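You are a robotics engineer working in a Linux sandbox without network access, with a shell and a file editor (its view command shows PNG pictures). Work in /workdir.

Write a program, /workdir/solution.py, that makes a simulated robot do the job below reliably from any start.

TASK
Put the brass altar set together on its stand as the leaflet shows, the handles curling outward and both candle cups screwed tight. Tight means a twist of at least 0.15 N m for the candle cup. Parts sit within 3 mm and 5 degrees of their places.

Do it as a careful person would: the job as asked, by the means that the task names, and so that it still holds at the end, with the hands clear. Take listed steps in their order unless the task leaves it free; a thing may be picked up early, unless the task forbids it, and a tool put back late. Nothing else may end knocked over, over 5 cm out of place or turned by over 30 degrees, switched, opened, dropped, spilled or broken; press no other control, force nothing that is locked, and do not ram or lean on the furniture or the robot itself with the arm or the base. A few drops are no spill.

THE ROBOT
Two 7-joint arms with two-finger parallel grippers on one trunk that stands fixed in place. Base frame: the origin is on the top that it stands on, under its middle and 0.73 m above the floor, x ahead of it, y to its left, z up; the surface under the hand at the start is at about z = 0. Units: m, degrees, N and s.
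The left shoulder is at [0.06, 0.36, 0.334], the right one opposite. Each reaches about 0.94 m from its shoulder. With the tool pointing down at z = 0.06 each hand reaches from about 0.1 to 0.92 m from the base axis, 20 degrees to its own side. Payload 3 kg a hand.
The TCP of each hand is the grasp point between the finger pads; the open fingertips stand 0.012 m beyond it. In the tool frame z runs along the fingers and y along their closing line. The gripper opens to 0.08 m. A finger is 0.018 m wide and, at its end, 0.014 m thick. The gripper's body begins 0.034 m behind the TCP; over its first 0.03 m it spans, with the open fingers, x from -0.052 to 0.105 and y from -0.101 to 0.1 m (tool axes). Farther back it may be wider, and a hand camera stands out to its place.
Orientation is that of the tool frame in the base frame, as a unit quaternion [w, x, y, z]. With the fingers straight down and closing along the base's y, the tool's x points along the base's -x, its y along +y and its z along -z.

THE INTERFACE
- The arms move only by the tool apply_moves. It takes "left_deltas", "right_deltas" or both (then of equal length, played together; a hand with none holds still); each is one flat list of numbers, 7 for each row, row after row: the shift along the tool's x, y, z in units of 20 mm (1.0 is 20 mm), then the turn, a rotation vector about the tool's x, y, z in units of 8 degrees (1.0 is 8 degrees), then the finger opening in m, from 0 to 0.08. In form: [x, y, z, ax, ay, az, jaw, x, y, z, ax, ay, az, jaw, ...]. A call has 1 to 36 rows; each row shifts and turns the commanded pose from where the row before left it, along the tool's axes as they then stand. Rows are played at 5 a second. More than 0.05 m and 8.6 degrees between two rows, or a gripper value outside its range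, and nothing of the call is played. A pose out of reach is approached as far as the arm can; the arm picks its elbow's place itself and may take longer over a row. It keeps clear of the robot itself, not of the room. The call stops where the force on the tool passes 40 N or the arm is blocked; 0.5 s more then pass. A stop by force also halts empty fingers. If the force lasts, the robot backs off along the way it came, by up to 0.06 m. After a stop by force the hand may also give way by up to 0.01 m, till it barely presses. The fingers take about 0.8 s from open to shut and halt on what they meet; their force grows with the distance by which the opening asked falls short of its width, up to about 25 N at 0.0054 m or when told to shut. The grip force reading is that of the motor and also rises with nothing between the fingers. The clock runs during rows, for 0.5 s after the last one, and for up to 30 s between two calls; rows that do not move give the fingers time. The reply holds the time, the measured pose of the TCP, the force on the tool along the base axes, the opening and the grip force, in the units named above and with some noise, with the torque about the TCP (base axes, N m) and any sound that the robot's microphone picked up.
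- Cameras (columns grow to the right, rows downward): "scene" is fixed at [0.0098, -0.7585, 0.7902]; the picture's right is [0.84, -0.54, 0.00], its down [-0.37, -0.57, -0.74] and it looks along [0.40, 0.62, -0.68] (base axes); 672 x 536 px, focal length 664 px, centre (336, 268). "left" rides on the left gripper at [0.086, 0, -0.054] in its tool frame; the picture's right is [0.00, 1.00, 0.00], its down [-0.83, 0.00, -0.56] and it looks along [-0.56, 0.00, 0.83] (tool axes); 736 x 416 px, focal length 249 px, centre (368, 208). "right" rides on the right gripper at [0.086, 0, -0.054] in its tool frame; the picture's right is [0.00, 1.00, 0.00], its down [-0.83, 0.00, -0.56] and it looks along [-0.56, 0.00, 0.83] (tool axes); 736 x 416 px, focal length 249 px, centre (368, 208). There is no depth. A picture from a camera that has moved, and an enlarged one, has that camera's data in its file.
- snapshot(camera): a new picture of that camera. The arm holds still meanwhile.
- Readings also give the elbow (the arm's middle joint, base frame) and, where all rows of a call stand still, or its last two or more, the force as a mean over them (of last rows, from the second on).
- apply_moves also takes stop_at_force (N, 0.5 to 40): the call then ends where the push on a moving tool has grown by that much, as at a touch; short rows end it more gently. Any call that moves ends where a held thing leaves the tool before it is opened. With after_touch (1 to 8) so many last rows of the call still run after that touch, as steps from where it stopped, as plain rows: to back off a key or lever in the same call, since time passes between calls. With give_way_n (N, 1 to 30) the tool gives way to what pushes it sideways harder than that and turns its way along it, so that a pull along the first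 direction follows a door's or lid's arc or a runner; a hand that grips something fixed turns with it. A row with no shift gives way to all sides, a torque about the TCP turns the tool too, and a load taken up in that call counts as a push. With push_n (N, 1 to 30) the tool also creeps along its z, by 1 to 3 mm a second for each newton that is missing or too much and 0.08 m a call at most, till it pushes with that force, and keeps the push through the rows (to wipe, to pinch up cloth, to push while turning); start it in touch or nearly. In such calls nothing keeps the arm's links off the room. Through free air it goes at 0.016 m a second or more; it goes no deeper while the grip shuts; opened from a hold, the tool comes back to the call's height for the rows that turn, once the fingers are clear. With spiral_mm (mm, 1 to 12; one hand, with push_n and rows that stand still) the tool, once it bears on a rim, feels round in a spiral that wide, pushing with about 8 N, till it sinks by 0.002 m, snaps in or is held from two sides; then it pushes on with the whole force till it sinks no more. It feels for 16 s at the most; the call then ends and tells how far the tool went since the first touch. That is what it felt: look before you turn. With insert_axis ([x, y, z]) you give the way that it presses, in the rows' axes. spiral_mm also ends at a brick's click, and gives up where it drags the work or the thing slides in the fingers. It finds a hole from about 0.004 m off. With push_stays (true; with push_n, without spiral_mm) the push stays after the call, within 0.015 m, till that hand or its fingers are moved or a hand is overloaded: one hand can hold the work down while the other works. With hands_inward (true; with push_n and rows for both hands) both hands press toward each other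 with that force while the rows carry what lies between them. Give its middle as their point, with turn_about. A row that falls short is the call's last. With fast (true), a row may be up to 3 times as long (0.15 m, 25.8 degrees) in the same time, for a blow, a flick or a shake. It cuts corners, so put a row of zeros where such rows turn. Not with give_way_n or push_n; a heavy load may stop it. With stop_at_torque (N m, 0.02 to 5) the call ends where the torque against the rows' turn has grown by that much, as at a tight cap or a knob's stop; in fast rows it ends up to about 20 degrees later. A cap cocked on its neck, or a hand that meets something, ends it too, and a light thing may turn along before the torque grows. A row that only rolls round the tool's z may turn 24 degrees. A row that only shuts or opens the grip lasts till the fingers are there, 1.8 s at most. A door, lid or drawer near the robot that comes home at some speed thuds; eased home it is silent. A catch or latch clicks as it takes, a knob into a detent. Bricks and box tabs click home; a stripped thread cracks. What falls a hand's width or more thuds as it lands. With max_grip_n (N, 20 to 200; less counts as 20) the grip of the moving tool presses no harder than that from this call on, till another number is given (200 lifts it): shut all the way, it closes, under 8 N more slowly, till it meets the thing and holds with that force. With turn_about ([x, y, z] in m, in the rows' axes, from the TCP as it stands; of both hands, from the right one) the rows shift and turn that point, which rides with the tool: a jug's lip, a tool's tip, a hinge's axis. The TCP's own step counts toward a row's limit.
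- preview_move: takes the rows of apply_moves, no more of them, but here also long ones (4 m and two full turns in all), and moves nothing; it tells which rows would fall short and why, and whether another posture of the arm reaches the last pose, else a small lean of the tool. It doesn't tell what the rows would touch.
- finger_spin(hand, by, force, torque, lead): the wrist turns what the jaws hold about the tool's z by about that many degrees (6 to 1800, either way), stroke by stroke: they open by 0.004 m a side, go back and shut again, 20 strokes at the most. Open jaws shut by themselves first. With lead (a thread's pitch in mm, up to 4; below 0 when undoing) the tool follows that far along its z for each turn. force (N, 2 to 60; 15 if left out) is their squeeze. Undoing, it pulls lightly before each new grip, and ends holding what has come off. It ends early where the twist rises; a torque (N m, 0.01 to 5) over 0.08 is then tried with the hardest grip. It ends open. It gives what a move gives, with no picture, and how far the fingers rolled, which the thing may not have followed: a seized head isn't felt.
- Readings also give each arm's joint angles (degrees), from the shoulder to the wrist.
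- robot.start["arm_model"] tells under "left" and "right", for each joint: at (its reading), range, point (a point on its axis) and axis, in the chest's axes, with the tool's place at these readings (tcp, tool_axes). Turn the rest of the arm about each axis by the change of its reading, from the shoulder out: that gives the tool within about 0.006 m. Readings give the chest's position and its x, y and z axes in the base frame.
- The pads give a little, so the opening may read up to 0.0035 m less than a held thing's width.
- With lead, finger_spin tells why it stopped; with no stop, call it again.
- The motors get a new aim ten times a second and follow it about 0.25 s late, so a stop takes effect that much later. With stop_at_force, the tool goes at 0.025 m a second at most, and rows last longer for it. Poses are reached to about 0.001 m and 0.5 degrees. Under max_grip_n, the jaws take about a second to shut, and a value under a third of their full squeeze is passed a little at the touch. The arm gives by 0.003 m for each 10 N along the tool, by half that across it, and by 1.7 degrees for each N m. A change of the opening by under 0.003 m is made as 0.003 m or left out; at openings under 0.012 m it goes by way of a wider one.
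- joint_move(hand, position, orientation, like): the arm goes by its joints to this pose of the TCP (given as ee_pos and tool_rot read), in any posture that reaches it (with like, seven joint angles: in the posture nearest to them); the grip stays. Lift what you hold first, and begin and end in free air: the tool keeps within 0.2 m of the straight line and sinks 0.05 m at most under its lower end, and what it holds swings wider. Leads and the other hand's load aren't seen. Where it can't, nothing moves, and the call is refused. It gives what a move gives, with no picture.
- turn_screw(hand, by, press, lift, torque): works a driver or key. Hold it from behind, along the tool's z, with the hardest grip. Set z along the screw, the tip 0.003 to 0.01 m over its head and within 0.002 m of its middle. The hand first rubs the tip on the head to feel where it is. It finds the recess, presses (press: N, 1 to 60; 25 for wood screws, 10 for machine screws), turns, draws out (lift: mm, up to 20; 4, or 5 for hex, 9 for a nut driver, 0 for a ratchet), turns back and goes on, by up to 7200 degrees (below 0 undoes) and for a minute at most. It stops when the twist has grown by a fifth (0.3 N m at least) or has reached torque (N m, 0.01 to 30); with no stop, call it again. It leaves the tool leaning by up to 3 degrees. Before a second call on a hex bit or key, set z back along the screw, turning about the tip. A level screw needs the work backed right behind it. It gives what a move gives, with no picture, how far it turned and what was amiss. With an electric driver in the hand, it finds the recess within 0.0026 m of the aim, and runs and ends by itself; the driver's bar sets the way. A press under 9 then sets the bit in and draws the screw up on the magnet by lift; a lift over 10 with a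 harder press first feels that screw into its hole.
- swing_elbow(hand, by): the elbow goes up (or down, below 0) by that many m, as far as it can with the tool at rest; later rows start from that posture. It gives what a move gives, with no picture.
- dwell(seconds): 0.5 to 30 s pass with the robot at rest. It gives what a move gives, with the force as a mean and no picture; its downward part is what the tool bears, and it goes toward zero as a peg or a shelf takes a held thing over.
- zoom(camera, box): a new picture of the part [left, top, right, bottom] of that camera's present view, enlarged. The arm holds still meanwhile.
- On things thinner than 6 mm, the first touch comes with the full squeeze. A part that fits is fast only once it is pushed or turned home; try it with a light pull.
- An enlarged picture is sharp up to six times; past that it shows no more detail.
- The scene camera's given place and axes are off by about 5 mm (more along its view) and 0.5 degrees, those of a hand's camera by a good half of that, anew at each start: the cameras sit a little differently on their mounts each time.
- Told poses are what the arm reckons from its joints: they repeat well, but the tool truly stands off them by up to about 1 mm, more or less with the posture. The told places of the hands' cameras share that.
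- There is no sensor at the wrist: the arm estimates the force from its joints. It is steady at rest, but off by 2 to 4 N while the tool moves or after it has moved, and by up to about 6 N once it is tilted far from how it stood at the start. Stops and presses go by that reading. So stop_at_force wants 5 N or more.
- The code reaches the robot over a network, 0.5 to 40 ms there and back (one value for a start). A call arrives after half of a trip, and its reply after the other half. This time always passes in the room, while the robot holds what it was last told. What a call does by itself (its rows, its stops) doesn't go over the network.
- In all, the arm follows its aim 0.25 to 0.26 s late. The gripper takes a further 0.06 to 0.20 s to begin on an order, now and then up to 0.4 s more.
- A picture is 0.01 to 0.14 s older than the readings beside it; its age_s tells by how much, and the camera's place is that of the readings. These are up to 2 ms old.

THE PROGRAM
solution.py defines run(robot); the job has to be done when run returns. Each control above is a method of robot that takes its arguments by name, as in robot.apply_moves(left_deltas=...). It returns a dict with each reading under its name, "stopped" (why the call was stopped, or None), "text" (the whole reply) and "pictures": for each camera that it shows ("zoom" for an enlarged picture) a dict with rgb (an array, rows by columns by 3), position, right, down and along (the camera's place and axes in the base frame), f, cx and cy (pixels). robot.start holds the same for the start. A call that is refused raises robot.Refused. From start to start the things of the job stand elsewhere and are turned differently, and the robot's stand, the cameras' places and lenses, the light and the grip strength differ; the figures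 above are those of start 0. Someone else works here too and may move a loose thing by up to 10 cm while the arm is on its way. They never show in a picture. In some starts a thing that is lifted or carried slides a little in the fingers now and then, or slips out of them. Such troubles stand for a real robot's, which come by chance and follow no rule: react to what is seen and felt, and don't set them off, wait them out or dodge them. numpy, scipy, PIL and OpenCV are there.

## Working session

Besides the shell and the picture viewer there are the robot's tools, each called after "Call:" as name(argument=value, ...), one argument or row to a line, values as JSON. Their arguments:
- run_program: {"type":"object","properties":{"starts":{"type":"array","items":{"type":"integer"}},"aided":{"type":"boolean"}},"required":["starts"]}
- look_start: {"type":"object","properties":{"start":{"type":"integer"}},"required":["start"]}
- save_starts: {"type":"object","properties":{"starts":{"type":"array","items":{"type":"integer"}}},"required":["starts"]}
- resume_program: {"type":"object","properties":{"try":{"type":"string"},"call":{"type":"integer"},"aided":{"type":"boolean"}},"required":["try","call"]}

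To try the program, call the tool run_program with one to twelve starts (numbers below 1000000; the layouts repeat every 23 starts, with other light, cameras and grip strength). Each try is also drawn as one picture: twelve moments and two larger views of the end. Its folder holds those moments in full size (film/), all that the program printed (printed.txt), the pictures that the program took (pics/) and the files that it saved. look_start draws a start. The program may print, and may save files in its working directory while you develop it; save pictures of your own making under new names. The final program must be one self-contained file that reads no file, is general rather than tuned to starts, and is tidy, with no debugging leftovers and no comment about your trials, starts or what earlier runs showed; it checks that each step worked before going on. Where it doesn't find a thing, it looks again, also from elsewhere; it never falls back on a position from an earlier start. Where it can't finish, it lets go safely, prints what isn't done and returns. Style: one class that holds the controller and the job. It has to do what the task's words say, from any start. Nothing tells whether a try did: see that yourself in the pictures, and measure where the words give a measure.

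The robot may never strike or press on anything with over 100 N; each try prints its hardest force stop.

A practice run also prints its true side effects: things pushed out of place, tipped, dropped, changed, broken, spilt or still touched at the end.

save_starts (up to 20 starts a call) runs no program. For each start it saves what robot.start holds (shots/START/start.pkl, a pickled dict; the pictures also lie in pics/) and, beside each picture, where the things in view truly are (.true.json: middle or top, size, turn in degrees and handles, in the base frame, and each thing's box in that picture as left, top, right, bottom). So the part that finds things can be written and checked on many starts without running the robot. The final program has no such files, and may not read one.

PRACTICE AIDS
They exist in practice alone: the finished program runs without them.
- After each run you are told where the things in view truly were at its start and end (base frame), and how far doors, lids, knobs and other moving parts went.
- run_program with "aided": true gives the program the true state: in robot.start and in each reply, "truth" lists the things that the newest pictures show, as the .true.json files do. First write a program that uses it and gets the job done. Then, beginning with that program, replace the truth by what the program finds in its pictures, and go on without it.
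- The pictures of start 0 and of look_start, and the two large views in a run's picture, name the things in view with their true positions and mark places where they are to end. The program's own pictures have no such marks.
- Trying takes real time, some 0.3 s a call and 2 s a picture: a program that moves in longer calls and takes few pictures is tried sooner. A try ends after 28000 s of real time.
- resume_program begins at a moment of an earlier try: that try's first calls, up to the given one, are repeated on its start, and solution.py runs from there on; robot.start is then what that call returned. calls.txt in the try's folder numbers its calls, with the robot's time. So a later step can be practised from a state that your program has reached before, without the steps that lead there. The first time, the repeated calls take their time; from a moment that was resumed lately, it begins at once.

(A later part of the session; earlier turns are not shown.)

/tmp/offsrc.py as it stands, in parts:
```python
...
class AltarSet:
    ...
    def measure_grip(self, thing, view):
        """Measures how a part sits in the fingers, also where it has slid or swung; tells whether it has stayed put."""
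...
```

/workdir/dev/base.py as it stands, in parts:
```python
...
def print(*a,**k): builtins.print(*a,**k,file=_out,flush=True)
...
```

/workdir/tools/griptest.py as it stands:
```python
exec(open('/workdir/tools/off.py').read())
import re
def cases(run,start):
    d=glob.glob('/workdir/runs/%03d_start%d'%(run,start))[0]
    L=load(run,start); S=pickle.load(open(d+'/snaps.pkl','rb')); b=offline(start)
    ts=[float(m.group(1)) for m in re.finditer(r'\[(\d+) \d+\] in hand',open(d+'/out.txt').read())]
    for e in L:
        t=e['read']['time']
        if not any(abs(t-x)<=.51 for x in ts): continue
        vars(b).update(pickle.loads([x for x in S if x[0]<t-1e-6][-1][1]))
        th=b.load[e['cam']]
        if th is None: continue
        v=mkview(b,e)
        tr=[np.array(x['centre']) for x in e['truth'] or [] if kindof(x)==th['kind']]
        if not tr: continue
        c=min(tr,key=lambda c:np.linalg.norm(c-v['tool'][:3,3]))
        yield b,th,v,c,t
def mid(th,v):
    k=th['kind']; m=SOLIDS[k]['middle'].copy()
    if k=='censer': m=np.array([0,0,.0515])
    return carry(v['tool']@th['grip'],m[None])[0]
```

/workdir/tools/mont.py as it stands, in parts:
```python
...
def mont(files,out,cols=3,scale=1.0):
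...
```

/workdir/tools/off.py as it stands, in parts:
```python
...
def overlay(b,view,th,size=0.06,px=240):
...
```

```bash
cd /workdir && cat > /tmp/a.py <<'E'
exec(open('/workdir/tools/griptest.py').read())
ims=[]
for run,start in [(28,s) for s in (30,31,33,37,39,40,41,45)]+[(27,s) for s in (0,1,3,5,12,19)]:
    for b,th,v,c,t in cases(run,start):
        t0=dict(th); b.measure_grip(th,v)
        R=v['tool'][:3,:3].T
        e0,e1=[R@(c-mid(x,v))*1000 for x in (t0,th)]
        if max(np.linalg.norm(e0),np.linalg.norm(e1))>3:
            print(run,start,t,th['kind'],'true-old',e0.round(1),'true-new',e1.round(1),'grav',(-R[:,2]).round(1))
            if np.linalg.norm(e1)>3 and len(ims)<12:
              for x in (t0,th):
                keep=b.things; b.things=[y for y in keep if y is not th]
                ims.append(overlay(b,v,dict(x,pose=v['tool']@x['grip'],hand=None),0.045,300)); b.things=keep
mont(ims,'/workdir/pics/m1.png',4,1)
E
python3 /tmp/a.py
```

```text
[208 0] in hand censer 0.81 343 foot [ 0.003 -0.267 -0.109] [ 0.011  0.019 -0.084] w 0.0513
[216 0] in hand censer 0.86 232 foot [-0.211  0.035  0.092] [-0.01 -0.   -0.04] w 0.0513
[253 0] in hand handle 0.80 139 foot [ 0.079 -0.194  0.111] [-0.011  0.008 -0.013] w 0.006
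28 30 253.3 handle true-old [ 2.2 -1.1  2. ] true-new [ 2.1 -0.9  1.9] grav [-0. -0.  1.]
[255 0] in hand handle 0.89 79 foot [-0.032  0.232  0.011] [ 0.06  -0.    -0.059] w 0.006
[302 0] in hand handle 0.91 137 foot [-1.705  0.083 -0.133] [-0.066 -1.752 -0.04 ] w 0.006
[304 0] in hand handle 0.29 24 foot [ 0.265 -0.018  0.611] [ 0.002 -0.017 -0.006] w 0.006
[353 0] in hand lid 0.98 155 foot [-0.561 -0.073  0.165] [ 0.001 -0.044  0.006] w 0.018
[425 0] in hand lid 0.99 155 foot [-0.028  0.134 -0.033] [ 0.024 -0.004  0.011] w 0.0183
[430 0] in hand lid 0.93 54 foot [0.033 0.052 0.17 ] [ 0.02  -0.005  0.006] w 0.0183
[481 0] in hand stem 1.00 126 foot [-0.413  0.225  0.259] [0.018 0.067 0.033] w 0.0321
[484 0] in hand stem 1.00 76 foot [-0.056  0.016 -0.016] [-0.001  0.001 -0.002] w 0.0321
[569 0] in hand stem 0.82 199 foot [-0.421  0.148  0.037] [ 0.02  -0.    -0.007] w 0.066
[579 0] in hand stem 0.99 200 foot [-0.283  0.009  0.029] [ 0.032 -0.    -0.019] w 0.066
[621 1] in hand stem 0.83 124 foot [0.428 0.195 0.409] [ 0.021 -0.015  0.04 ] w 0.0303
[627 1] in hand stem 1.00 68 foot [0.078 0.009 0.013] [-0.    -0.003 -0.   ] w 0.0303
[679 1] in hand pan 0.86 148 foot [-5.745  0.625 -6.558] [ -0.479 -49.659  -0.547] w 0.054
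[684 1] in hand pan 0.98 103 foot [-1.427  0.129  0.267] [  0.022 -10.218  -0.059] w 0.054
[727 1] in hand pan 1.00 168 foot [-0.25   0.376 -0.043] [-0.034  0.017 -0.007] w 0.0546
[732 1] in hand pan 0.90 157 foot [0.411 0.152 0.466] [-0.183  1.567  0.01 ] w 0.054
[772 1] in hand cup 0.95 88 foot [0.132 0.053 0.234] [ 0.001 -1.623 -0.055] w 0.0267
[778 1] in hand cup 0.90 77 foot [ 0.069 -0.009 -0.027] [ 0.001 -0.005 -0.013] w 0.0267
[940 1] in hand cup 0.54 107 foot [0.499 0.255 0.303] [-0.001 -0.01   0.004] w 0.0267
[947 1] in hand cup 1.00 18 foot [ 0.011 -0.034  0.007] [ 0.    -0.    -0.001] w 0.0267
[1101 1] in hand candle 0.82 157 foot [-0.073 -0.153  0.078] [-0.058 -0.003  0.015] w 0.0159
[1105 1] in hand candle 0.70 157 foot [-0.174 -0.114  0.112] [ 0.069 -0.012 -0.018] w 0.0159
[1150 1] in hand candle 0.91 198 foot [0.035 0.026 0.412] [-0.012  0.006  0.002] w 0.0159
[1152 1] in hand candle 0.91 158 foot [-0.092 -0.016  0.306] [ 0.    -0.004 -0.   ] w 0.0159
[214 0] in hand censer 0.76 468 foot [-0.934 -1.295 14.736] [-0.273 -8.827 -0.428] w 0.0511
28 31 214.0 censer true-old [ 1.  -0.4  7. ] true-new [1.3 0.5 0.1] grav [-0.3 -0.2  0.9]
[216 0] in hand censer 0.85 435 foot [0.04  0.04  0.217] [-0.055 -0.019  0.08 ] w 0.0511
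[256 1] in hand censer 0.81 399 foot [ 1.454 -0.796  2.834] [ 0.263 -0.6   -0.37 ] w 0.0511
28 31 256.5 censer true-old [3.1 0.1 2.6] true-new [1.4 0.5 0.2] grav [-0.7 -0.2  0.6]
[267 1] in hand censer 0.79 514 foot [0.355 0.003 0.199] [ 0.059 -0.063 -0.171] w 0.0511
[312 1] in hand handle 0.88 155 foot [-0.325  0.199 -0.25 ] [ 0.17  -0.021 -0.029] w 0.0059
[314 1] in hand handle 0.84 100 foot [-0.041  0.09   0.017] [ 0.029  0.001 -0.027] w 0.0059
[358 1] in hand handle 1.00 159 foot [-2.553  0.011  0.158] [ 0.072 -3.057  0.067] w 0.0059
[359 1] in hand handle 0.97 38 foot [0.06  0.017 0.141] [ 0.002 -0.004  0.002] w 0.0059
[419 1] in hand lid 1.00 143 foot [-0.514 -0.329 -0.125] [ 0.041 -0.043  0.017] w 0.0183
[424 1] in hand lid 0.60 48 foot [ 0.014  0.093 -0.042] [-0.017 -0.    -0.01 ] w 0.0183
[477 1] in hand stem 0.97 123 foot [-0.413  0.121 -0.685] [0.003 0.026 0.006] w 0.032
[482 1] in hand stem 0.99 84 foot [ 0.044 -0.019 -0.071] [ 0.008 -0.004  0.014] w 0.032
[525 1] in hand stem 0.90 128 foot [-0.658 -0.121 -0.075] [-0.023 -0.099 -0.017] w 0.0207
[529 1] in hand stem 1.00 89 foot [-0.543  0.207 -0.217] [-0.233 -0.611 -0.139] w 0.0207
[597 1] in hand pan 1.00 183 foot [-0.012 -0.342  0.246] [ 0.001  0.005 -0.013] w 0.0554
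[602 1] in hand pan 1.00 177 foot [-0.005 -0.003 -0.001] [ 0.003  0.002 -0.009] w 0.0554
[738 1] in hand pan 0.99 166 foot [-0.12  -0.698 -0.102] [ 0.057 -0.001  0.005] w 0.0546
[742 1] in hand pan 0.94 159 foot [-0.176 -0.011  0.233] [0.04  0.028 0.003] w 0.0546
[779 1] in hand cup 1.00 107 foot [-0.302 -0.003 -0.108] [-0.002 -0.011  0.001] w 0.0265
[787 1] in hand cup 0.89 84 foot [-0.027 -0.258  0.184] [ 0.016 -0.007 -0.017] w 0.0265
[967 1] in hand cup 0.78 86 foot [-0.131 -0.227 -0.21 ] [ 0.001 -0.004 -0.002] w 0.0265
[973 1] in hand cup 0.94 68 foot [-0.203 -0.088  0.152] [-0.     0.005  0.015] w 0.0265
[1146 1] in hand candle 0.81 118 foot [-0.231  0.034 -0.091] [ 0.018 -0.013 -0.004] w 0.0152
[1150 1] in hand candle 0.89 163 foot [-0.217  0.009  0.253] [-0.006 -0.014  0.006] w 0.0152
[1186 1] in hand candle 0.82 187 foot [-0.004 -0.662 -0.115] [0.22  0.013 0.   ] w 0.016
[1189 1] in hand candle 0.87 152 foot [-0.111 -0.006  0.064] [ 0.039 -0.007 -0.   ] w 0.016
[175 0] in hand censer 0.87 415 foot [ 0.292  0.067 -0.255] [-0.168  0.023  0.108] w 0.0511
[182 0] in hand censer 0.88 292 foot [ 0.016 -0.01   0.087] [-0.    -0.003 -0.005] w 0.0511
[216 0] in hand handle 0.97 132 foot [-2.782 -0.537  0.265] [ 0.039 -3.466  0.171] w 0.006
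[217 0] in hand handle 0.87 30 foot [ 0.007 -0.156 -0.012] [-0.017  0.    -0.009] w 0.006
[524 0] in hand handle 0.91 144 foot [-1.3   -2.009 -0.091] [ 0.582 -1.384 -0.208] w 0.006
[526 0] in hand handle 0.39 38 foot [ 0.001 -0.066  0.009] [-0.009 -0.    -0.008] w 0.006
[572 1] in hand lid 0.97 143 foot [1.458 0.269 0.242] [-0.081  8.532 -0.196] w 0.0182
28 33 571.9 lid true-old [-0.3 -0.3  0.4] true-new [ 1.4 -0.5  2.8] grav [-0.7  0.   0.7]
[577 1] in hand lid 0.88 58 foot [-0.012  0.064  0.01 ] [ 0.004 -0.012 -0.   ] w 0.0182
28 33 576.7 lid true-old [ 1.2 -0.1  3.2] true-new [ 1.2 -0.1  3.2] grav [-0.6  0.   0.8]
[622 1] in hand stem 0.95 185 foot [-0.037  0.27  -0.128] [ 0.062  0.    -0.   ] w 0.0204
[624 1] in hand stem 0.80 161 foot [-0.084  0.012  0.088] [ 0.069 -0.013  0.001] w 0.0204
[674 1] in hand stem 0.93 184 foot [-0.694  0.104  0.013] [-0.083 -0.069 -0.   ] w 0.0192
[680 1] in hand stem 0.85 156 foot [-0.149 -0.105  0.117] [ 0.002 -0.018  0.   ] w 0.0192
[746 1] in hand pan 0.97 186 foot [-0.149  0.721  0.042] [-0.062  0.009 -0.015] w 0.054
[750 1] in hand pan 0.97 163 foot [-0.025  0.092  0.011] [-0.067  0.007 -0.023] w 0.054
[796 1] in hand pan 0.92 169 foot [-0.033 -0.096 -0.076] [-0.041 -0.013 -0.004] w 0.0554
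[801 1] in hand pan 0.80 132 foot [0.316 0.001 0.459] [-0.092  1.371  0.   ] w 0.0554
[844 1] in hand cup 0.89 98 foot [ 0.068 -0.792 -0.518] [ 0.014 -0.001 -0.046] w 0.0266
[852 1] in hand cup 0.84 81 foot [ 0.062 -0.156 -0.027] [-0.    -0.003  0.005] w 0.0266
[1003 1] in hand cup 0.89 73 foot [-0.153  0.796 -0.424] [-0.002 -0.007  0.06 ] w 0.0266
[1010 1] in hand cup 0.87 67 foot [-0.123  0.179 -0.09 ] [-0.    -0.001  0.014] w 0.0266
[1145 1] in hand candle 0.86 146 foot [-0.204  0.169 -0.068] [ 0.073 -0.026  0.02 ] w 0.0161
[1149 1] in hand candle 0.96 119 foot [ 0.068 -0.013 -0.102] [0.083 0.013 0.024] w 0.0161
[1199 1] in hand candle 0.97 145 foot [-0.131 -0.111  0.088] [ 0.034 -0.027  0.008] w 0.0161
[1202 1] in hand candle 0.96 119 foot [ 0.038 -0.008 -0.029] [0.004 0.007 0.   ] w 0.0161
[163 0] in hand censer 0.80 318 foot [-0.508 -0.013 -0.359] [-0.012 -0.032  0.021] w 0.0512
[169 0] in hand censer 0.80 214 foot [-0.101  0.041 -0.016] [ 0.008 -0.001 -0.087] w 0.0512
[213 0] in hand handle 0.98 117 foot [-0.305  0.243 -0.242] [-0.06  -0.022 -0.028] w 0.0059
[215 0] in hand handle 0.00 0 foot [0. 0. 0.] [ 0. -0.  0.] w 0.0059
[262 0] in hand handle 0.93 138 foot [-2.721  0.188  0.451] [-0.084 -3.497 -0.138] w 0.0059
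[263 0] in hand handle 0.00 0 foot [0. 0. 0.] [0. 0. 0.] w 0.0059
[327 0] in hand lid 0.83 228 foot [-0.402 -0.309 -0.022] [ 0.058 -0.005 -0.015] w 0.0179
[332 0] in hand lid 0.64 92 foot [-0.053 -0.188  0.004] [-0.019  0.001  0.007] w 0.0179
[377 0] in hand stem 0.93 99 foot [ 0.018 -0.069  0.152] [-0.009 -0.005 -0.005] w 0.0193
[382 0] in hand stem 0.95 88 foot [ 0.286 -0.208  0.207] [0.059 0.021 0.035] w 0.0193
[447 1] in hand stem 0.78 209 foot [ 0.199 -0.225 -0.018] [0.025 0.018 0.001] w 0.0207
[451 1] in hand stem 0.82 150 foot [-0.037 -0.02   0.005] [ 0.    -0.002  0.   ] w 0.0207
[496 1] in hand pan 1.00 203 foot [ 0.034 -0.407  0.235] [0.008 0.004 0.013] w 0.0552
[498 1] in hand pan 1.00 193 foot [-0.016  0.011  0.004] [-0.001  0.001  0.008] w 0.0552
[536 1] in hand pan 0.98 177 foot [ 0.008 -0.338 -0.061] [-0.005 -0.006  0.006] w 0.0552
[540 1] in hand pan 0.96 165 foot [ 0.001 -0.031 -0.023] [-0.008 -0.004  0.003] w 0.0552
[582 1] in hand cup 0.83 103 foot [ 0.128 -0.229  0.037] [ 0.006 -0.002  0.008] w 0.0266
[588 1] in hand cup 1.00 51 foot [ 0.046 -0.018 -0.02 ] [ 0.001 -0.002  0.001] w 0.0266
[754 1] in hand cup 0.89 91 foot [-0.278  0.07   0.309] [-0.001  0.013  0.026] w 0.0266
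[760 1] in hand cup 0.89 80 foot [-0.24   0.015  0.179] [-0.     0.008  0.017] w 0.0266
[900 1] in hand candle 0.72 166 foot [-0.045 -0.422  0.104] [-0.029 -0.001  0.008] w 0.016
[902 1] in hand candle 0.83 149 foot [-0.705  0.224  1.464] [-0.001  4.51  -0.104] w 0.016
28 37 902.2 candle true-old [-1.   0.2 -0.2] true-new [ 2.6 -0.  -2.6] grav [0.3 0.  1. ]
[945 1] in hand candle 0.91 192 foot [-0.232 -0.244  0.401] [-0.029 -0.015  0.011] w 0.016
[948 1] in hand candle 0.89 152 foot [-0.125 -0.049  0.155] [ 0.02  -0.003 -0.003] w 0.016
[183 0] in hand censer 0.96 272 foot [-0.429  0.024 -0.099] [ 0.005 -0.016 -0.004] w 0.0531
[188 0] in hand censer 0.78 169 foot [-0.087  0.074 -0.038] [-0.016 -0.007 -0.024] w 0.0531
[231 0] in hand handle 0.98 192 foot [-1.352 -1.221 -0.196] [ 0.288 -1.334 -0.08 ] w 0.0061
[232 0] in hand handle 1.00 72 foot [-0.039  0.094  0.002] [ 0.01   0.001 -0.007] w 0.0061
[278 0] in hand handle 0.96 151 foot [-1.958  0.71  -0.176] [-0.011 -2.114  0.121] w 0.0061
[279 0] in hand handle 1.00 40 foot [0.252 0.09  0.565] [ 0.011 -0.016  0.007] w 0.0061
[332 0] in hand lid 0.97 159 foot [-0.562 -0.133  0.317] [ 0.011 -0.049  0.001] w 0.0182
[337 0] in hand lid 0.93 57 foot [0.037 0.047 0.164] [-0.002 -0.004 -0.001] w 0.0182
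[389 0] in hand stem 0.98 118 foot [-0.586 -0.275 -0.14 ] [-0.058 -0.044 -0.06 ] w 0.032
[393 0] in hand stem 1.00 67 foot [ 0.014 -0.01  -0.024] [0.004 0.003 0.003] w 0.032
[452 0] in hand stem 0.90 182 foot [ 0.054  0.033 -0.336] [0.032 0.029 0.003] w 0.0208
[456 0] in hand stem 0.80 167 foot [-0.046 -0.035  0.055] [ 0.024 -0.006 -0.   ] w 0.0208
[503 0] in hand pan 1.00 166 foot [-0.435 -0.162  0.125] [-0.009  0.007  0.003] w 0.055
[506 0] in hand pan 1.00 163 foot [-0.035  0.006  0.008] [-0.007  0.001  0.006] w 0.055
[552 0] in hand pan 0.99 167 foot [-0.224 -0.231 -0.342] [ 0.01  -0.03   0.003] w 0.055
[558 1] in hand pan 0.88 159 foot [0.275 0.088 0.49 ] [-0.104  1.403 -0.001] w 0.055
[597 1] in hand cup 0.90 99 foot [-0.053 -0.851 -0.323] [ 0.013 -0.003 -0.041] w 0.0266
[606 1] in hand cup 0.89 87 foot [-0.15  -0.156  0.084] [ 0.002 -0.002 -0.006] w 0.0266
[757 1] in hand cup 0.96 106 foot [-0.216 -0.011 -0.016] [-0.004 -0.004  0.008] w 0.0266
[765 1] in hand cup 0.98 91 foot [-0.085 -0.063  0.057] [ 0.007 -0.002 -0.013] w 0.0266
[930 1] in hand candle 0.96 156 foot [0.071 0.257 0.147] [-0.031  0.002  0.008] w 0.016
[933 1] in hand candle 0.90 156 foot [-0.108 -0.05   0.116] [ 0.064 -0.007 -0.018] w 0.016
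[977 1] in hand candle 0.96 196 foot [0.238 0.03  0.077] [ 0.574  0.326 -0.184] w 0.016
[980 1] in hand candle 0.92 156 foot [-0.122  0.131  0.29 ] [-0.006 -0.008 -0.002] w 0.016
[212 0] in hand censer 0.69 332 foot [-0.468  0.326  0.742] [-0.014  0.037  0.06 ] w 0.0512
[218 0] in hand censer 0.84 261 foot [ 0.166  0.194 -0.262] [ 0.057  0.012 -0.049] w 0.0512
[262 0] in hand handle 1.00 171 foot [-1.271 -0.167 -0.168] [ 0.084 -1.279 -0.108] w 0.006
[263 1] in hand handle 1.00 31 foot [-0.019  0.01   0.004] [ 0.011  0.    -0.008] w 0.006
[311 1] in hand handle 0.85 148 foot [-1.325  0.052 -0.117] [-0.056 -1.408 -0.034] w 0.006
[313 1] in hand handle 0.55 22 foot [-0.002  0.014  0.019] [ 0.001 -0.     0.   ] w 0.006
[356 1] in hand lid 1.00 144 foot [-0.427 -0.164 -0.181] [ 0.025 -0.034  0.01 ] w 0.018
[362 1] in hand lid 0.98 60 foot [ 0.115 -0.058 -0.02 ] [0.011 0.007 0.006] w 0.018
[420 1] in hand stem 1.00 127 foot [-0.542  0.112 -0.273] [ 0.033 -0.037  0.033] w 0.0324
[423 1] in hand stem 1.00 77 foot [ 0.292 -0.029  0.09 ] [ 0.03  -0.003  0.03 ] w 0.0324
[488 1] in hand stem 0.89 197 foot [ 0.113  0.259 -0.376] [-0.116  0.023 -0.002] w 0.0204
[492 1] in hand stem 0.83 162 foot [-0.11  -0.152  0.12 ] [-0.025 -0.007 -0.   ] w 0.0204
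[541 1] in hand pan 1.00 204 foot [-0.364 -0.061  0.095] [-0.013  0.012  0.002] w 0.054
[545 1] in hand pan 1.00 194 foot [-0.034 -0.003  0.016] [-0.012  0.004  0.004] w 0.054
[583 1] in hand pan 0.90 166 foot [ 0.02   0.075 -0.036] [ 0.281  1.127 -0.011] w 0.0552
[588 1] in hand pan 0.89 167 foot [-0.142  0.285  0.129] [-0.023 -0.    -0.001] w 0.0552
[625 1] in hand cup 0.90 98 foot [-0.135  0.448 -0.122] [-0.002 -0.001 -0.001] w 0.0268
[632 1] in hand cup 0.80 95 foot [-0.124  0.056  0.022] [ 0.     0.001 -0.005] w 0.0268
[782 1] in hand cup 0.84 89 foot [ 0.049  0.181 -0.344] [-0.004 -0.013  0.027] w 0.0264
[788 1] in hand cup 0.82 84 foot [-0.007 -0.008 -0.017] [-0.001 -0.004 -0.012] w 0.0264
[924 1] in hand candle 0.97 191 foot [0.108 0.676 0.125] [-0.146  0.016  0.037] w 0.0152
[927 1] in hand candle 0.87 154 foot [-0.012 -0.214  0.004] [ 0.061  0.007 -0.018] w 0.0152
[970 1] in hand candle 0.90 180 foot [-0.108 -0.146  0.157] [ 0.025 -0.008 -0.   ] w 0.016
[973 1] in hand candle 0.84 144 foot [-0.363  0.048  0.116] [-0.01  -0.026 -0.002] w 0.016
[225 0] in hand censer 0.77 278 foot [-0.702 -0.435 -0.327] [ 0.081 -0.043  0.037] w 0.0512
[230 0] in hand censer 0.76 178 foot [-0.174 -0.12  -0.028] [ 0.061 -0.02  -0.057] w 0.0512
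[262 0] in hand handle 1.00 153 foot [-2.644  0.037  0.04 ] [-0.161 -3.033 -0.048] w 0.0059
[264 0] in hand handle 1.00 38 foot [ 0.085 -0.007  0.168] [-0.002 -0.005 -0.002] w 0.0059
[309 0] in hand handle 0.98 93 foot [-0.119 -0.82  -0.126] [-0.01  -0.008 -0.002] w 0.0059
[312 0] in hand handle 1.00 26 foot [-0.011  0.066  0.008] [0.001 0.    0.005] w 0.0059
[366 0] in hand lid 1.00 130 foot [0.622 0.179 0.476] [-0.128  8.314 -0.11 ] w 0.0182
[372 1] in hand lid 0.78 45 foot [ 3.24   0.079 -1.275] [-0.073  4.512 -0.054] w 0.0182
28 41 372.5 lid true-old [ 1.9 -0.1  1. ] true-new [ 0.4 -0.1  3.5] grav [-0.6  0.   0.8]
[464 1] in hand stem 0.96 126 foot [-0.481 -0.188  0.004] [ 0.024 -0.085  0.014] w 0.0191
[472 1] in hand stem 0.95 78 foot [ 0.138 -0.291  0.029] [0.066 0.012 0.038] w 0.0191
[536 1] in hand stem 0.86 198 foot [-0.145  0.115 -0.219] [-0.108 -0.008 -0.001] w 0.0208
[540 1] in hand stem 0.80 163 foot [ 0.02  -0.073 -0.027] [-0.027  0.001  0.   ] w 0.0208
[591 1] in hand pan 0.95 158 foot [ 0.011 -0.138 -0.062] [-0.013  1.185 -0.   ] w 0.0551
< truncated lines 170-212 >
... w 0.016
[1016 2] in hand candle 0.96 129 foot [-0.053 -0.029 -0.033] [0.007 0.002 0.002] w 0.016
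[249 0] in hand censer 0.78 465 foot [-20.018  -0.747  36.886] [ -0.224 -24.491  -0.351] w 0.0511
27 0 248.6 censer true-old [-8.3 -0.1 18.3] true-new [ 0.   0.5 -0.1] grav [-0.6  0.2  0.8]
[259 1] in hand censer 0.77 358 foot [-21.808  -0.095  17.434] [  0.004 -16.198  -0.085] w 0.0511
27 0 259.1 censer true-old [-9.9  0.2  8. ] true-new [ 0.4  0.2 -0.6] grav [0.7 0.  0.7]
[261 1] in hand censer 0.77 438 foot [ 0.028  0.052 -0.038] [-0.004 -0.004  0.007] w 0.0511
[298 1] in hand censer 0.69 408 foot [-0.224  0.229 -0.45 ] [-0.034  0.009  0.033] w 0.0528
[304 1] in hand censer 0.89 288 foot [-0.222 -0.073  0.234] [ 0.029  0.021 -0.005] w 0.0528
[335 2] in hand handle 1.00 140 foot [-2.496  0.307  0.299] [-0.084 -3.081  0.084] w 0.0059
[336 2] in hand handle 0.90 42 foot [ 0.079 -0.106  0.145] [-0.008 -0.004  0.002] w 0.0059
[385 2] in hand handle 0.98 152 foot [-0.206  2.838 -0.088] [-0.329 -0.011  0.037] w 0.0059
27 0 385.2 handle true-old [ 2.2  3.1 -0.8] true-new [ 2.4  0.5 -0.7] grav [0.  0.1 1. ]
[387 2] in hand handle 0.83 78 foot [-0.049  0.06   0.015] [ 0.047  0.001 -0.028] w 0.0059
[443 2] in hand lid 0.93 135 foot [-0.107 -0.054  0.611] [0.003 0.031 0.005] w 0.0182
[448 2] in hand lid 0.76 45 foot [ 0.119 -0.011  0.262] [0.001 0.016 0.002] w 0.0182
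[511 2] in hand stem 0.85 137 foot [-0.044  0.413 -0.159] [-0.005  0.002  0.015] w 0.0304
[515 2] in hand stem 0.83 138 foot [-0.035  0.006  0.056] [-0.009  0.014  0.037] w 0.0304
[548 2] in hand stem 1.00 146 foot [0.046 0.092 1.277] [-0.068  1.037 -0.111] w 0.0304
[556 2] in hand stem 0.92 144 foot [0.002 0.035 0.002] [-0.014  0.022 -0.023] w 0.0304
[605 2] in hand stem 1.00 130 foot [ 0.505 -0.009  2.459] [-0.039  2.338 -0.077] w 0.0304
[612 2] in hand stem 0.99 147 foot [ 0.048  0.004 -0.069] [-0.003  0.002 -0.003] w 0.0304
[666 2] in hand pan 0.90 162 foot [-0.733  0.341  0.655] [ 0.032  0.167 -0.01 ] w 0.0556
[672 2] in hand pan 0.95 159 foot [ 0.001 -0.009 -0.201] [ 0.049 -0.037 -0.009] w 0.0556
[722 2] in hand pan 0.93 180 foot [-0.556 -0.169 -0.193] [ 0.003  0.008 -0.002] w 0.0556
[728 2] in hand pan 0.86 129 foot [ 0.015 -0.113  0.018] [-0.007 -0.003 -0.004] w 0.0556
[769 2] in hand cup 0.82 79 foot [ 0.175  0.422 -0.243] [-0.    -0.023 -0.015] w 0.0262
[775 2] in hand cup 0.98 43 foot [0.092 0.079 0.061] [-0.    -0.001 -0.001] w 0.0262
[964 2] in hand cup 0.84 77 foot [-0.007  0.423  0.012] [-0.008  0.002 -0.095] w 0.0206
[965 2] in hand cup 0.88 76 foot [ 0.001  0.053 -0.014] [-0.001 -0.002 -0.044] w 0.0206
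[1007 2] in hand cup 0.95 110 foot [0.022 0.129 0.023] [-0.008 -0.002  0.006] w 0.0269
[1014 2] in hand cup 0.83 88 foot [ 0.054 -0.11  -0.007] [ 0.017  0.    -0.013] w 0.0269
[1160 2] in hand candle 0.95 159 foot [-0.163  0.054  0.033] [-0.151 -0.02  -0.041] w 0.0161
[1164 2] in hand candle 0.95 128 foot [ 0.045 -0.021 -0.176] [-0.086  0.012 -0.021] w 0.0161
[1214 2] in hand candle 0.96 157 foot [ 0.008 -0.007 -0.075] [0.237 0.001 0.064] w 0.0161
[1216 2] in hand candle 0.97 126 foot [-0.036 -0.089 -0.065] [0.174 0.002 0.048] w 0.0161
[254 0] in hand censer 0.83 436 foot [0.766 0.298 1.006] [ 0.364 -0.088 -0.067] w 0.0511
[261 0] in hand censer 0.76 389 foot [0.338 0.111 0.311] [ 0.019 -0.012  0.079] w 0.0511
[298 1] in hand censer 0.67 363 foot [0.989 0.751 0.43 ] [-0.277  1.12   0.048] w 0.0511
[306 1] in hand censer 0.63 250 foot [-0.215 -0.06   0.061] [ 0.016 -0.024 -0.044] w 0.0511
[350 1] in hand handle 0.99 118 foot [ 0.137 -0.228  0.176] [-0.017  0.015 -0.   ] w 0.006
[352 1] in hand handle 1.00 16 foot [-0.001  0.075  0.017] [0.01  0.    0.007] w 0.006
[400 1] in hand handle 1.00 138 foot [-2.74   0.506  0.123] [-0.095 -3.27   0.041] w 0.006
[401 1] in hand handle 1.00 19 foot [ 0.001  0.222 -0.01 ] [0.02  0.    0.005] w 0.006
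[452 1] in hand lid 0.97 136 foot [0.06  0.068 0.018] [0.012 0.003 0.004] w 0.0182
[458 1] in hand lid 0.93 58 foot [ 0.165 -0.108  0.281] [0.046 0.068 0.011] w 0.0182
[516 1] in hand stem 0.93 123 foot [-1.121  0.328 -0.403] [ 0.007 -1.277  0.013] w 0.0192
[519 1] in hand stem 0.94 71 foot [0.118 0.155 0.079] [0.012 0.012 0.007] w 0.0192
[577 1] in hand stem 0.91 184 foot [0.06  0.157 0.371] [ 0.049 -0.015 -0.052] w 0.0192
[584 1] in hand stem 0.71 195 foot [0.01  0.022 0.065] [ 0.017 -0.004 -0.017] w 0.0192
[635 2] in hand pan 1.00 201 foot [-0.017  0.605  0.318] [-0.013  0.007  0.006] w 0.054
[638 2] in hand pan 1.00 194 foot [-0.016  0.018  0.005] [-0.003 -0.001  0.014] w 0.054
[685 2] in hand pan 0.95 171 foot [-0.298  0.235  0.052] [-0.046  0.02  -0.002] w 0.0557
[689 2] in hand pan 0.95 163 foot [-0.182  0.042  0.191] [-0.006  0.015 -0.001] w 0.0557
[724 2] in hand cup 0.74 101 foot [ 0.232 -0.267 -0.237] [ 0.001 -0.025  0.01 ] w 0.0269
[731 2] in hand cup 0.98 47 foot [ 0.074 -0.063  0.026] [ 0.001 -0.002 -0.002] w 0.0269
[881 2] in hand cup 0.99 113 foot [0.009 0.203 0.242] [-0.021 -0.007  0.016] w 0.0274
[888 2] in hand cup 0.88 86 foot [ 0.09   0.111 -0.085] [ 0.005  0.002 -0.004] w 0.0274
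[1037 2] in hand candle 0.93 145 foot [0.054 0.312 0.198] [-0.133  0.001  0.037] w 0.0161
[1040 2] in hand candle 0.74 157 foot [-0.22  -0.104  0.156] [ 0.054 -0.017 -0.017] w 0.0161
[1079 2] in hand candle 0.89 158 foot [-0.07   0.156  0.223] [ 0.107 -0.188  0.024] w 0.0161
[1081 2] in hand candle 0.93 129 foot [0.022 0.018 0.   ] [0.049 0.005 0.012] w 0.0161
[160 0] in hand censer 0.79 248 foot [-0.024 -0.59  -0.604] [ 0.058 -0.036  0.129] w 0.0515
[167 0] in hand censer 0.93 122 foot [0.002 0.165 0.555] [-0.048  0.031 -0.017] w 0.0512
[203 0] in hand handle 0.99 165 foot [-0.595 -0.596 -0.083] [ 0.273 -0.56  -0.136] w 0.0059
[204 0] in hand handle 0.98 60 foot [-0.024  0.033  0.012] [ 0.002  0.001 -0.019] w 0.0059
[247 0] in hand handle 0.89 143 foot [-1.298 -0.108 -0.086] [ 0.08  -1.343 -0.008] w 0.0059
[249 0] in hand handle 0.36 45 foot [0.003 0.002 0.035] [-0.    -0.001 -0.   ] w 0.0059
[294 0] in hand lid 1.00 144 foot [ 0.068 -0.108 -0.061] [0.04  0.001 0.03 ] w 0.0183
[299 0] in hand lid 0.95 57 foot [ 0.122 -0.074 -0.041] [0.035 0.011 0.021] w 0.0183
[353 0] in hand stem 0.91 124 foot [ 0.061 -0.13  -0.117] [-0.005 -0.01  -0.011] w 0.031
[355 0] in hand stem 0.99 78 foot [0.506 0.023 0.485] [ 0.003 -0.035  0.005] w 0.0304
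[404 0] in hand stem 0.87 126 foot [-0.583  0.196 -0.2  ] [-0.048 -0.683 -0.032] w 0.0201
[553 1] in hand stem 0.88 151 foot [0.297 0.076 0.058] [ 0.022  0.009 -0.039] w 0.0304
[559 1] in hand stem 0.59 125 foot [ 0.058 -0.054  0.122] [-0.009  0.008  0.016] w 0.0304
[610 1] in hand pan 1.00 186 foot [ 0.314 -0.608 -0.141] [ 0.005 -0.006  0.015] w 0.0549
[614 1] in hand pan 1.00 176 foot [ 0.022  0.003 -0.013] [-0.002 -0.     0.011] w 0.0549
[665 1] in hand pan 0.91 168 foot [-0.565 -0.53   0.088] [ 0.013  0.029 -0.002] w 0.0552
[668 1] in hand pan 0.88 80 foot [0.14  0.533 0.804] [-0.034  0.044 -0.001] w 0.0552
[790 1] in hand cup 0.81 91 foot [ 0.089  0.356 -0.278] [-0.009 -0.017 -0.029] w 0.0267
[797 1] in hand cup 0.95 55 foot [ 0.041  0.004 -0.035] [-0.001 -0.003 -0.001] w 0.0267
[962 1] in hand cup 0.91 92 foot [3.256 0.296 7.305] [ 0.025 15.402  0.167] w 0.0267
27 3 962.4 cup true-old [-1.3 -0.7 -0.2] true-new [-2.6 -1.1 -3. ] grav [ 0.3 -0.   1. ]
[969 1] in hand cup 1.00 45 foot [0.15  0.068 0.115] [-0.    -0.001  0.   ] w 0.0267
[1146 1] in hand candle 0.78 116 foot [-0.324  0.173 -0.067] [-0.004 -0.019  0.001] w 0.0155
[1150 1] in hand candle 0.83 151 foot [-0.579  0.047  0.511] [-0.059 -0.609  0.015] w 0.0155
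[1184 1] in hand candle 0.86 180 foot [-0.134 -0.661  0.059] [ 0.197 -0.003 -0.002] w 0.0161
[1188 1] in hand candle 0.95 143 foot [-0.149 -0.048 -0.008] [ 0.076 -0.008 -0.   ] w 0.0161
[250 0] in hand censer 0.98 196 foot [-0.829  0.627  1.24 ] [ 0.141  1.038 -0.143] w 0.0512
[258 0] in hand censer 0.93 170 foot [ 0.377 -0.3    2.73 ] [0.241 1.642 0.124] w 0.0512
[291 0] in hand censer 0.78 348 foot [-0.417  0.272 -0.16 ] [ 0.065 -0.066 -0.008] w 0.0512
[296 0] in hand censer 0.87 207 foot [-0.235  0.031 -0.064] [ 0.001 -0.015  0.016] w 0.0512
[339 0] in hand handle 1.00 119 foot [-0.298  0.401 -0.249] [-0.088 -0.022 -0.017] w 0.006
[342 0] in hand handle 0.95 22 foot [ 0.004 -0.032  0.015] [-0.01   0.     0.004] w 0.006
[389 0] in hand handle 0.97 140 foot [-2.57   0.441  0.469] [-0.032 -3.386 -0.089] w 0.006
[391 0] in hand handle 0.91 23 foot [0.019 0.139 0.016] [ 0.014 -0.001  0.007] w 0.006
[442 0] in hand lid 0.91 175 foot [-0.12  -0.19  -0.126] [-0.04   0.    -0.004] w 0.0183
[446 0] in hand lid 0.84 92 foot [-0.059 -0.138  0.08 ] [ 0.021 -0.007  0.   ] w 0.0183
[484 0] in hand stem 0.90 127 foot [ 0.225 -0.737  0.972] [ 0.106 -0.042  0.055] w 0.0193
[486 0] in hand stem 0.99 80 foot [ 0.26  -0.37   0.152] [0.072 0.019 0.039] w 0.0193
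[567 0] in hand stem 0.87 208 foot [-0.275  0.119  0.074] [-0.029 -0.032 -0.001] w 0.0209
[571 0] in hand stem 0.79 159 foot [-0.096  0.053  0.088] [-0.023 -0.01   0.   ] w 0.0209
[622 1] in hand pan 1.00 175 foot [-0.192  0.255  0.109] [ 0.     0.005 -0.005] w 0.0552
[625 1] in hand pan 1.00 174 foot [-0.031 -0.011  0.009] [ 0.005  0.003 -0.001] w 0.0552
[677 1] in hand pan 0.90 168 foot [-0.083 -0.078 -0.221] [ 0.026 -0.02   0.004] w 0.0554
[682 1] in hand pan 0.89 161 foot [-0.088  0.001  0.131] [0.006 0.014 0.002] w 0.0554
[719 1] in hand cup 1.00 109 foot [-0.287 -0.38  -0.126] [ 0.053  0.    -0.043] w 0.0267
[725 1] in hand cup 0.90 81 foot [0.027 0.116 0.057] [-0.013 -0.002  0.01 ] w 0.0267
[879 1] in hand cup 0.97 105 foot [-0.259 -0.308 -0.306] [ 0.012 -0.004 -0.021] w 0.0267
[885 1] in hand cup 0.95 88 foot [-0.218 -0.035  0.188] [ 0.005 -0.01  -0.009] w 0.0267
[1039 1] in hand candle 0.88 152 foot [-0.275  0.035  0.361] [-0.108 -0.052 -0.031] w 0.0154
[1043 1] in hand candle 0.93 123 foot [-0.091 -0.095  0.09 ] [ 0.012 -0.007  0.004] w 0.0154
[1092 1] in hand candle 0.96 151 foot [-0.175  0.035  0.269] [ 0.193 -0.035  0.051] w 0.0154
[1094 1] in hand candle 0.96 122 foot [-0.066  0.059 -0.011] [ 0.123 -0.     0.032] w 0.0154
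[238 0] in hand censer 0.80 239 foot [ 3.98   3.294 17.829] [-0.064 12.152 -2.015] w 0.0512
27 12 238.2 censer true-old [-1.4  0.5  2.1] true-new [-2.3 -1.  -5.3] grav [ 0.5 -0.2  0.9]
[250 1] in hand censer 0.80 243 foot [ 1.295 -0.279 10.826] [-0.225  6.159  0.168] w 0.0512
27 12 250.0 censer true-old [ 0.5 -0.3  5.8] true-new [ 0.5 -0.2  0.3] grav [-1.  -0.   0.2]
[252 1] in hand censer 0.85 268 foot [0.407 0.726 1.476] [-0.04   0.968 -0.456] w 0.0512
[290 1] in hand censer 0.86 310 foot [-1.297  0.368 -0.317] [-0.043 -0.071 -0.039] w 0.0512
[297 1] in hand censer 0.76 198 foot [-0.04  -0.015  0.079] [-0.012 -0.001 -0.029] w 0.0512
[337 1] in hand handle 0.98 142 foot [-0.17  -0.271 -0.087] [ 0.168 -0.007 -0.056] w 0.0059
[338 1] in hand handle 0.96 80 foot [-0.023 -0.18   0.018] [-0.011  0.001  0.017] w 0.0059
[385 1] in hand handle 1.00 156 foot [-2.262  0.182 -0.076] [-0.28  -2.525 -0.102] w 0.0059
[386 1] in hand handle 1.00 25 foot [0.068 0.055 0.171] [ 0.005 -0.005  0.012] w 0.0059
[433 1] in hand lid 0.76 237 foot [-0.367 -0.523 -0.161] [ 0.068 -0.005 -0.04 ] w 0.018
[439 1] in hand lid 0.86 105 foot [-0.043 -0.023  0.207] [-0.018  0.006  0.011] w 0.018
[484 1] in hand stem 0.99 135 foot [-1.228 -0.164 -1.079] [-0.041 -1.038 -0.045] w 0.0325
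[487 1] in hand stem 1.00 81 foot [-0.018 -0.022  0.044] [0.016 0.008 0.017] w 0.0325
[552 1] in hand stem 0.78 200 foot [-0.382  0.292 -0.176] [ 0.041 -0.023 -0.001] w 0.0208
[556 1] in hand stem 0.84 164 foot [-0.189 -0.011  0.216] [ 0.014 -0.013 -0.001] w 0.0208
[612 1] in hand pan 1.00 202 foot [-0.407 -0.429  0.017] [0.002 0.009 0.005] w 0.0546
[615 1] in hand pan 1.00 184 foot [-0.027 -0.013  0.004] [0.002 0.002 0.006] w 0.0546
[653 1] in hand pan 0.88 163 foot [ 0.126 -0.324 -0.011] [0.388 1.316 0.004] w 0.0546
[657 2] in hand pan 0.86 162 foot [-0.154  0.244  0.137] [-0.032  0.009  0.004] w 0.0546
[692 2] in hand cup 0.84 111 foot [-0.141 -0.347 -0.362] [ 0.011  0.001 -0.013] w 0.027
[699 2] in hand cup 0.72 90 foot [-0.053  0.013  0.118] [-0.001 -0.007 -0.   ] w 0.027
[875 2] in hand cup 0.91 99 foot [-0.124  0.141 -0.481] [-0.    -0.007 -0.001] w 0.0267
[880 2] in hand cup 0.84 89 foot [-0.081  0.02   0.054] [ 0.001 -0.002 -0.007] w 0.0267
[1030 2] in hand candle 0.90 198 foot [-0.327 -0.265  0.291] [-0.147 -0.028  0.039] w 0.0155
[1033 2] in hand candle 0.81 159 foot [-0.188 -0.315  0.009] [-0.003 -0.01   0.   ] w 0.0155
[1072 2] in hand candle 0.97 165 foot [-0.196 -0.118 -0.04 ] [ 0.082 -0.011  0.001] w 0.0161
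[1076 2] in hand candle 0.92 149 foot [-0.27  -0.071  0.096] [ 0.04  -0.018  0.002] w 0.0161
[241 0] in hand censer 0.77 560 foot [1.472 0.584 1.609] [0.034 0.016 0.338] w 0.0512
27 19 241.0 censer true-old [ 2.3 -0.6  2.1] true-new [ 0.9 -1.   0.5] grav [-0.7  0.2  0.6]
[250 0] in hand censer 0.79 554 foot [ 0.244 -0.218 -0.279] [-0.004  0.046 -0.169] w 0.0512
[293 0] in hand handle 0.97 161 foot [-0.21   0.418 -0.11 ] [-0.035 -0.009 -0.013] w 0.006
[294 0] in hand handle 0.93 76 foot [-0.04   0.024  0.009] [-0.043  0.     0.036] w 0.006
[340 0] in hand handle 1.00 134 foot [-2.34   0.331  0.308] [-0.113 -2.926 -0.007] w 0.006
[341 0] in hand handle 1.00 24 foot [ 0.061 -0.078  0.123] [-0.009 -0.004  0.   ] w 0.006
[398 0] in hand lid 0.99 161 foot [-0.093 -0.138 -0.796] [-0.016  0.021 -0.008] w 0.0181
[404 0] in hand lid 0.89 65 foot [ 0.06  -0.036 -0.223] [0.004 0.01  0.001] w 0.0181
[462 0] in hand stem 0.86 133 foot [-0.252  0.694  0.524] [0.064 0.02  0.12 ] w 0.0326
[465 0] in hand stem 0.97 103 foot [-0.095  0.021  0.061] [0.005 0.005 0.011] w 0.0326
[525 0] in hand stem 0.74 211 foot [-0.048  0.084 -0.261] [ 0.112  0.007 -0.001] w 0.0206
[530 0] in hand stem 0.89 144 foot [ 0.085  0.085 -0.32 ] [0.018 0.016 0.001] w 0.0206
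[584 0] in hand pan 1.00 204 foot [-0.254 -0.044 -0.461] [ 0.006 -0.004  0.006] w 0.0552
[588 0] in hand pan 1.00 194 foot [-0.015 -0.007 -0.032] [0.005 0.001 0.006] w 0.0552
[627 0] in hand pan 0.89 169 foot [-0.414  0.221  0.917] [ 0.021  0.119 -0.   ] w 0.0547
[631 0] in hand pan 0.93 154 foot [-0.173  0.082  0.184] [-0.033  0.042 -0.   ] w 0.0547
[670 0] in hand cup 0.94 98 foot [ 0.089  0.317 -0.416] [-0.01  -0.005  0.032] w 0.0272
[678 0] in hand cup 0.83 94 foot [ 0.032 -0.006 -0.028] [-0.002 -0.003  0.01 ] w 0.0272
[838 0] in hand cup 1.00 109 foot [ 0.149  0.056 -0.743] [ 0.002  0.035 -0.   ] w 0.0267
[845 1] in hand cup 0.80 80 foot [ 0.117 -0.044 -0.145] [ 0.008  0.011 -0.004] w 0.0267
[992 1] in hand candle 0.95 151 foot [-0.042  0.499  0.205] [-0.013 -0.022 -0.005] w 0.0159
[996 1] in hand candle 0.95 125 foot [-0.075  0.06   0.033] [ 0.031 -0.003  0.008] w 0.0159
[1045 1] in hand candle 0.97 144 foot [0.148 0.336 0.023] [-0.069  0.002  0.005] w 0.0159
[1049 1] in hand candle 0.96 140 foot [ 0.008 -0.042  0.22 ] [-0.09  -0.008 -0.001] w 0.0159
```

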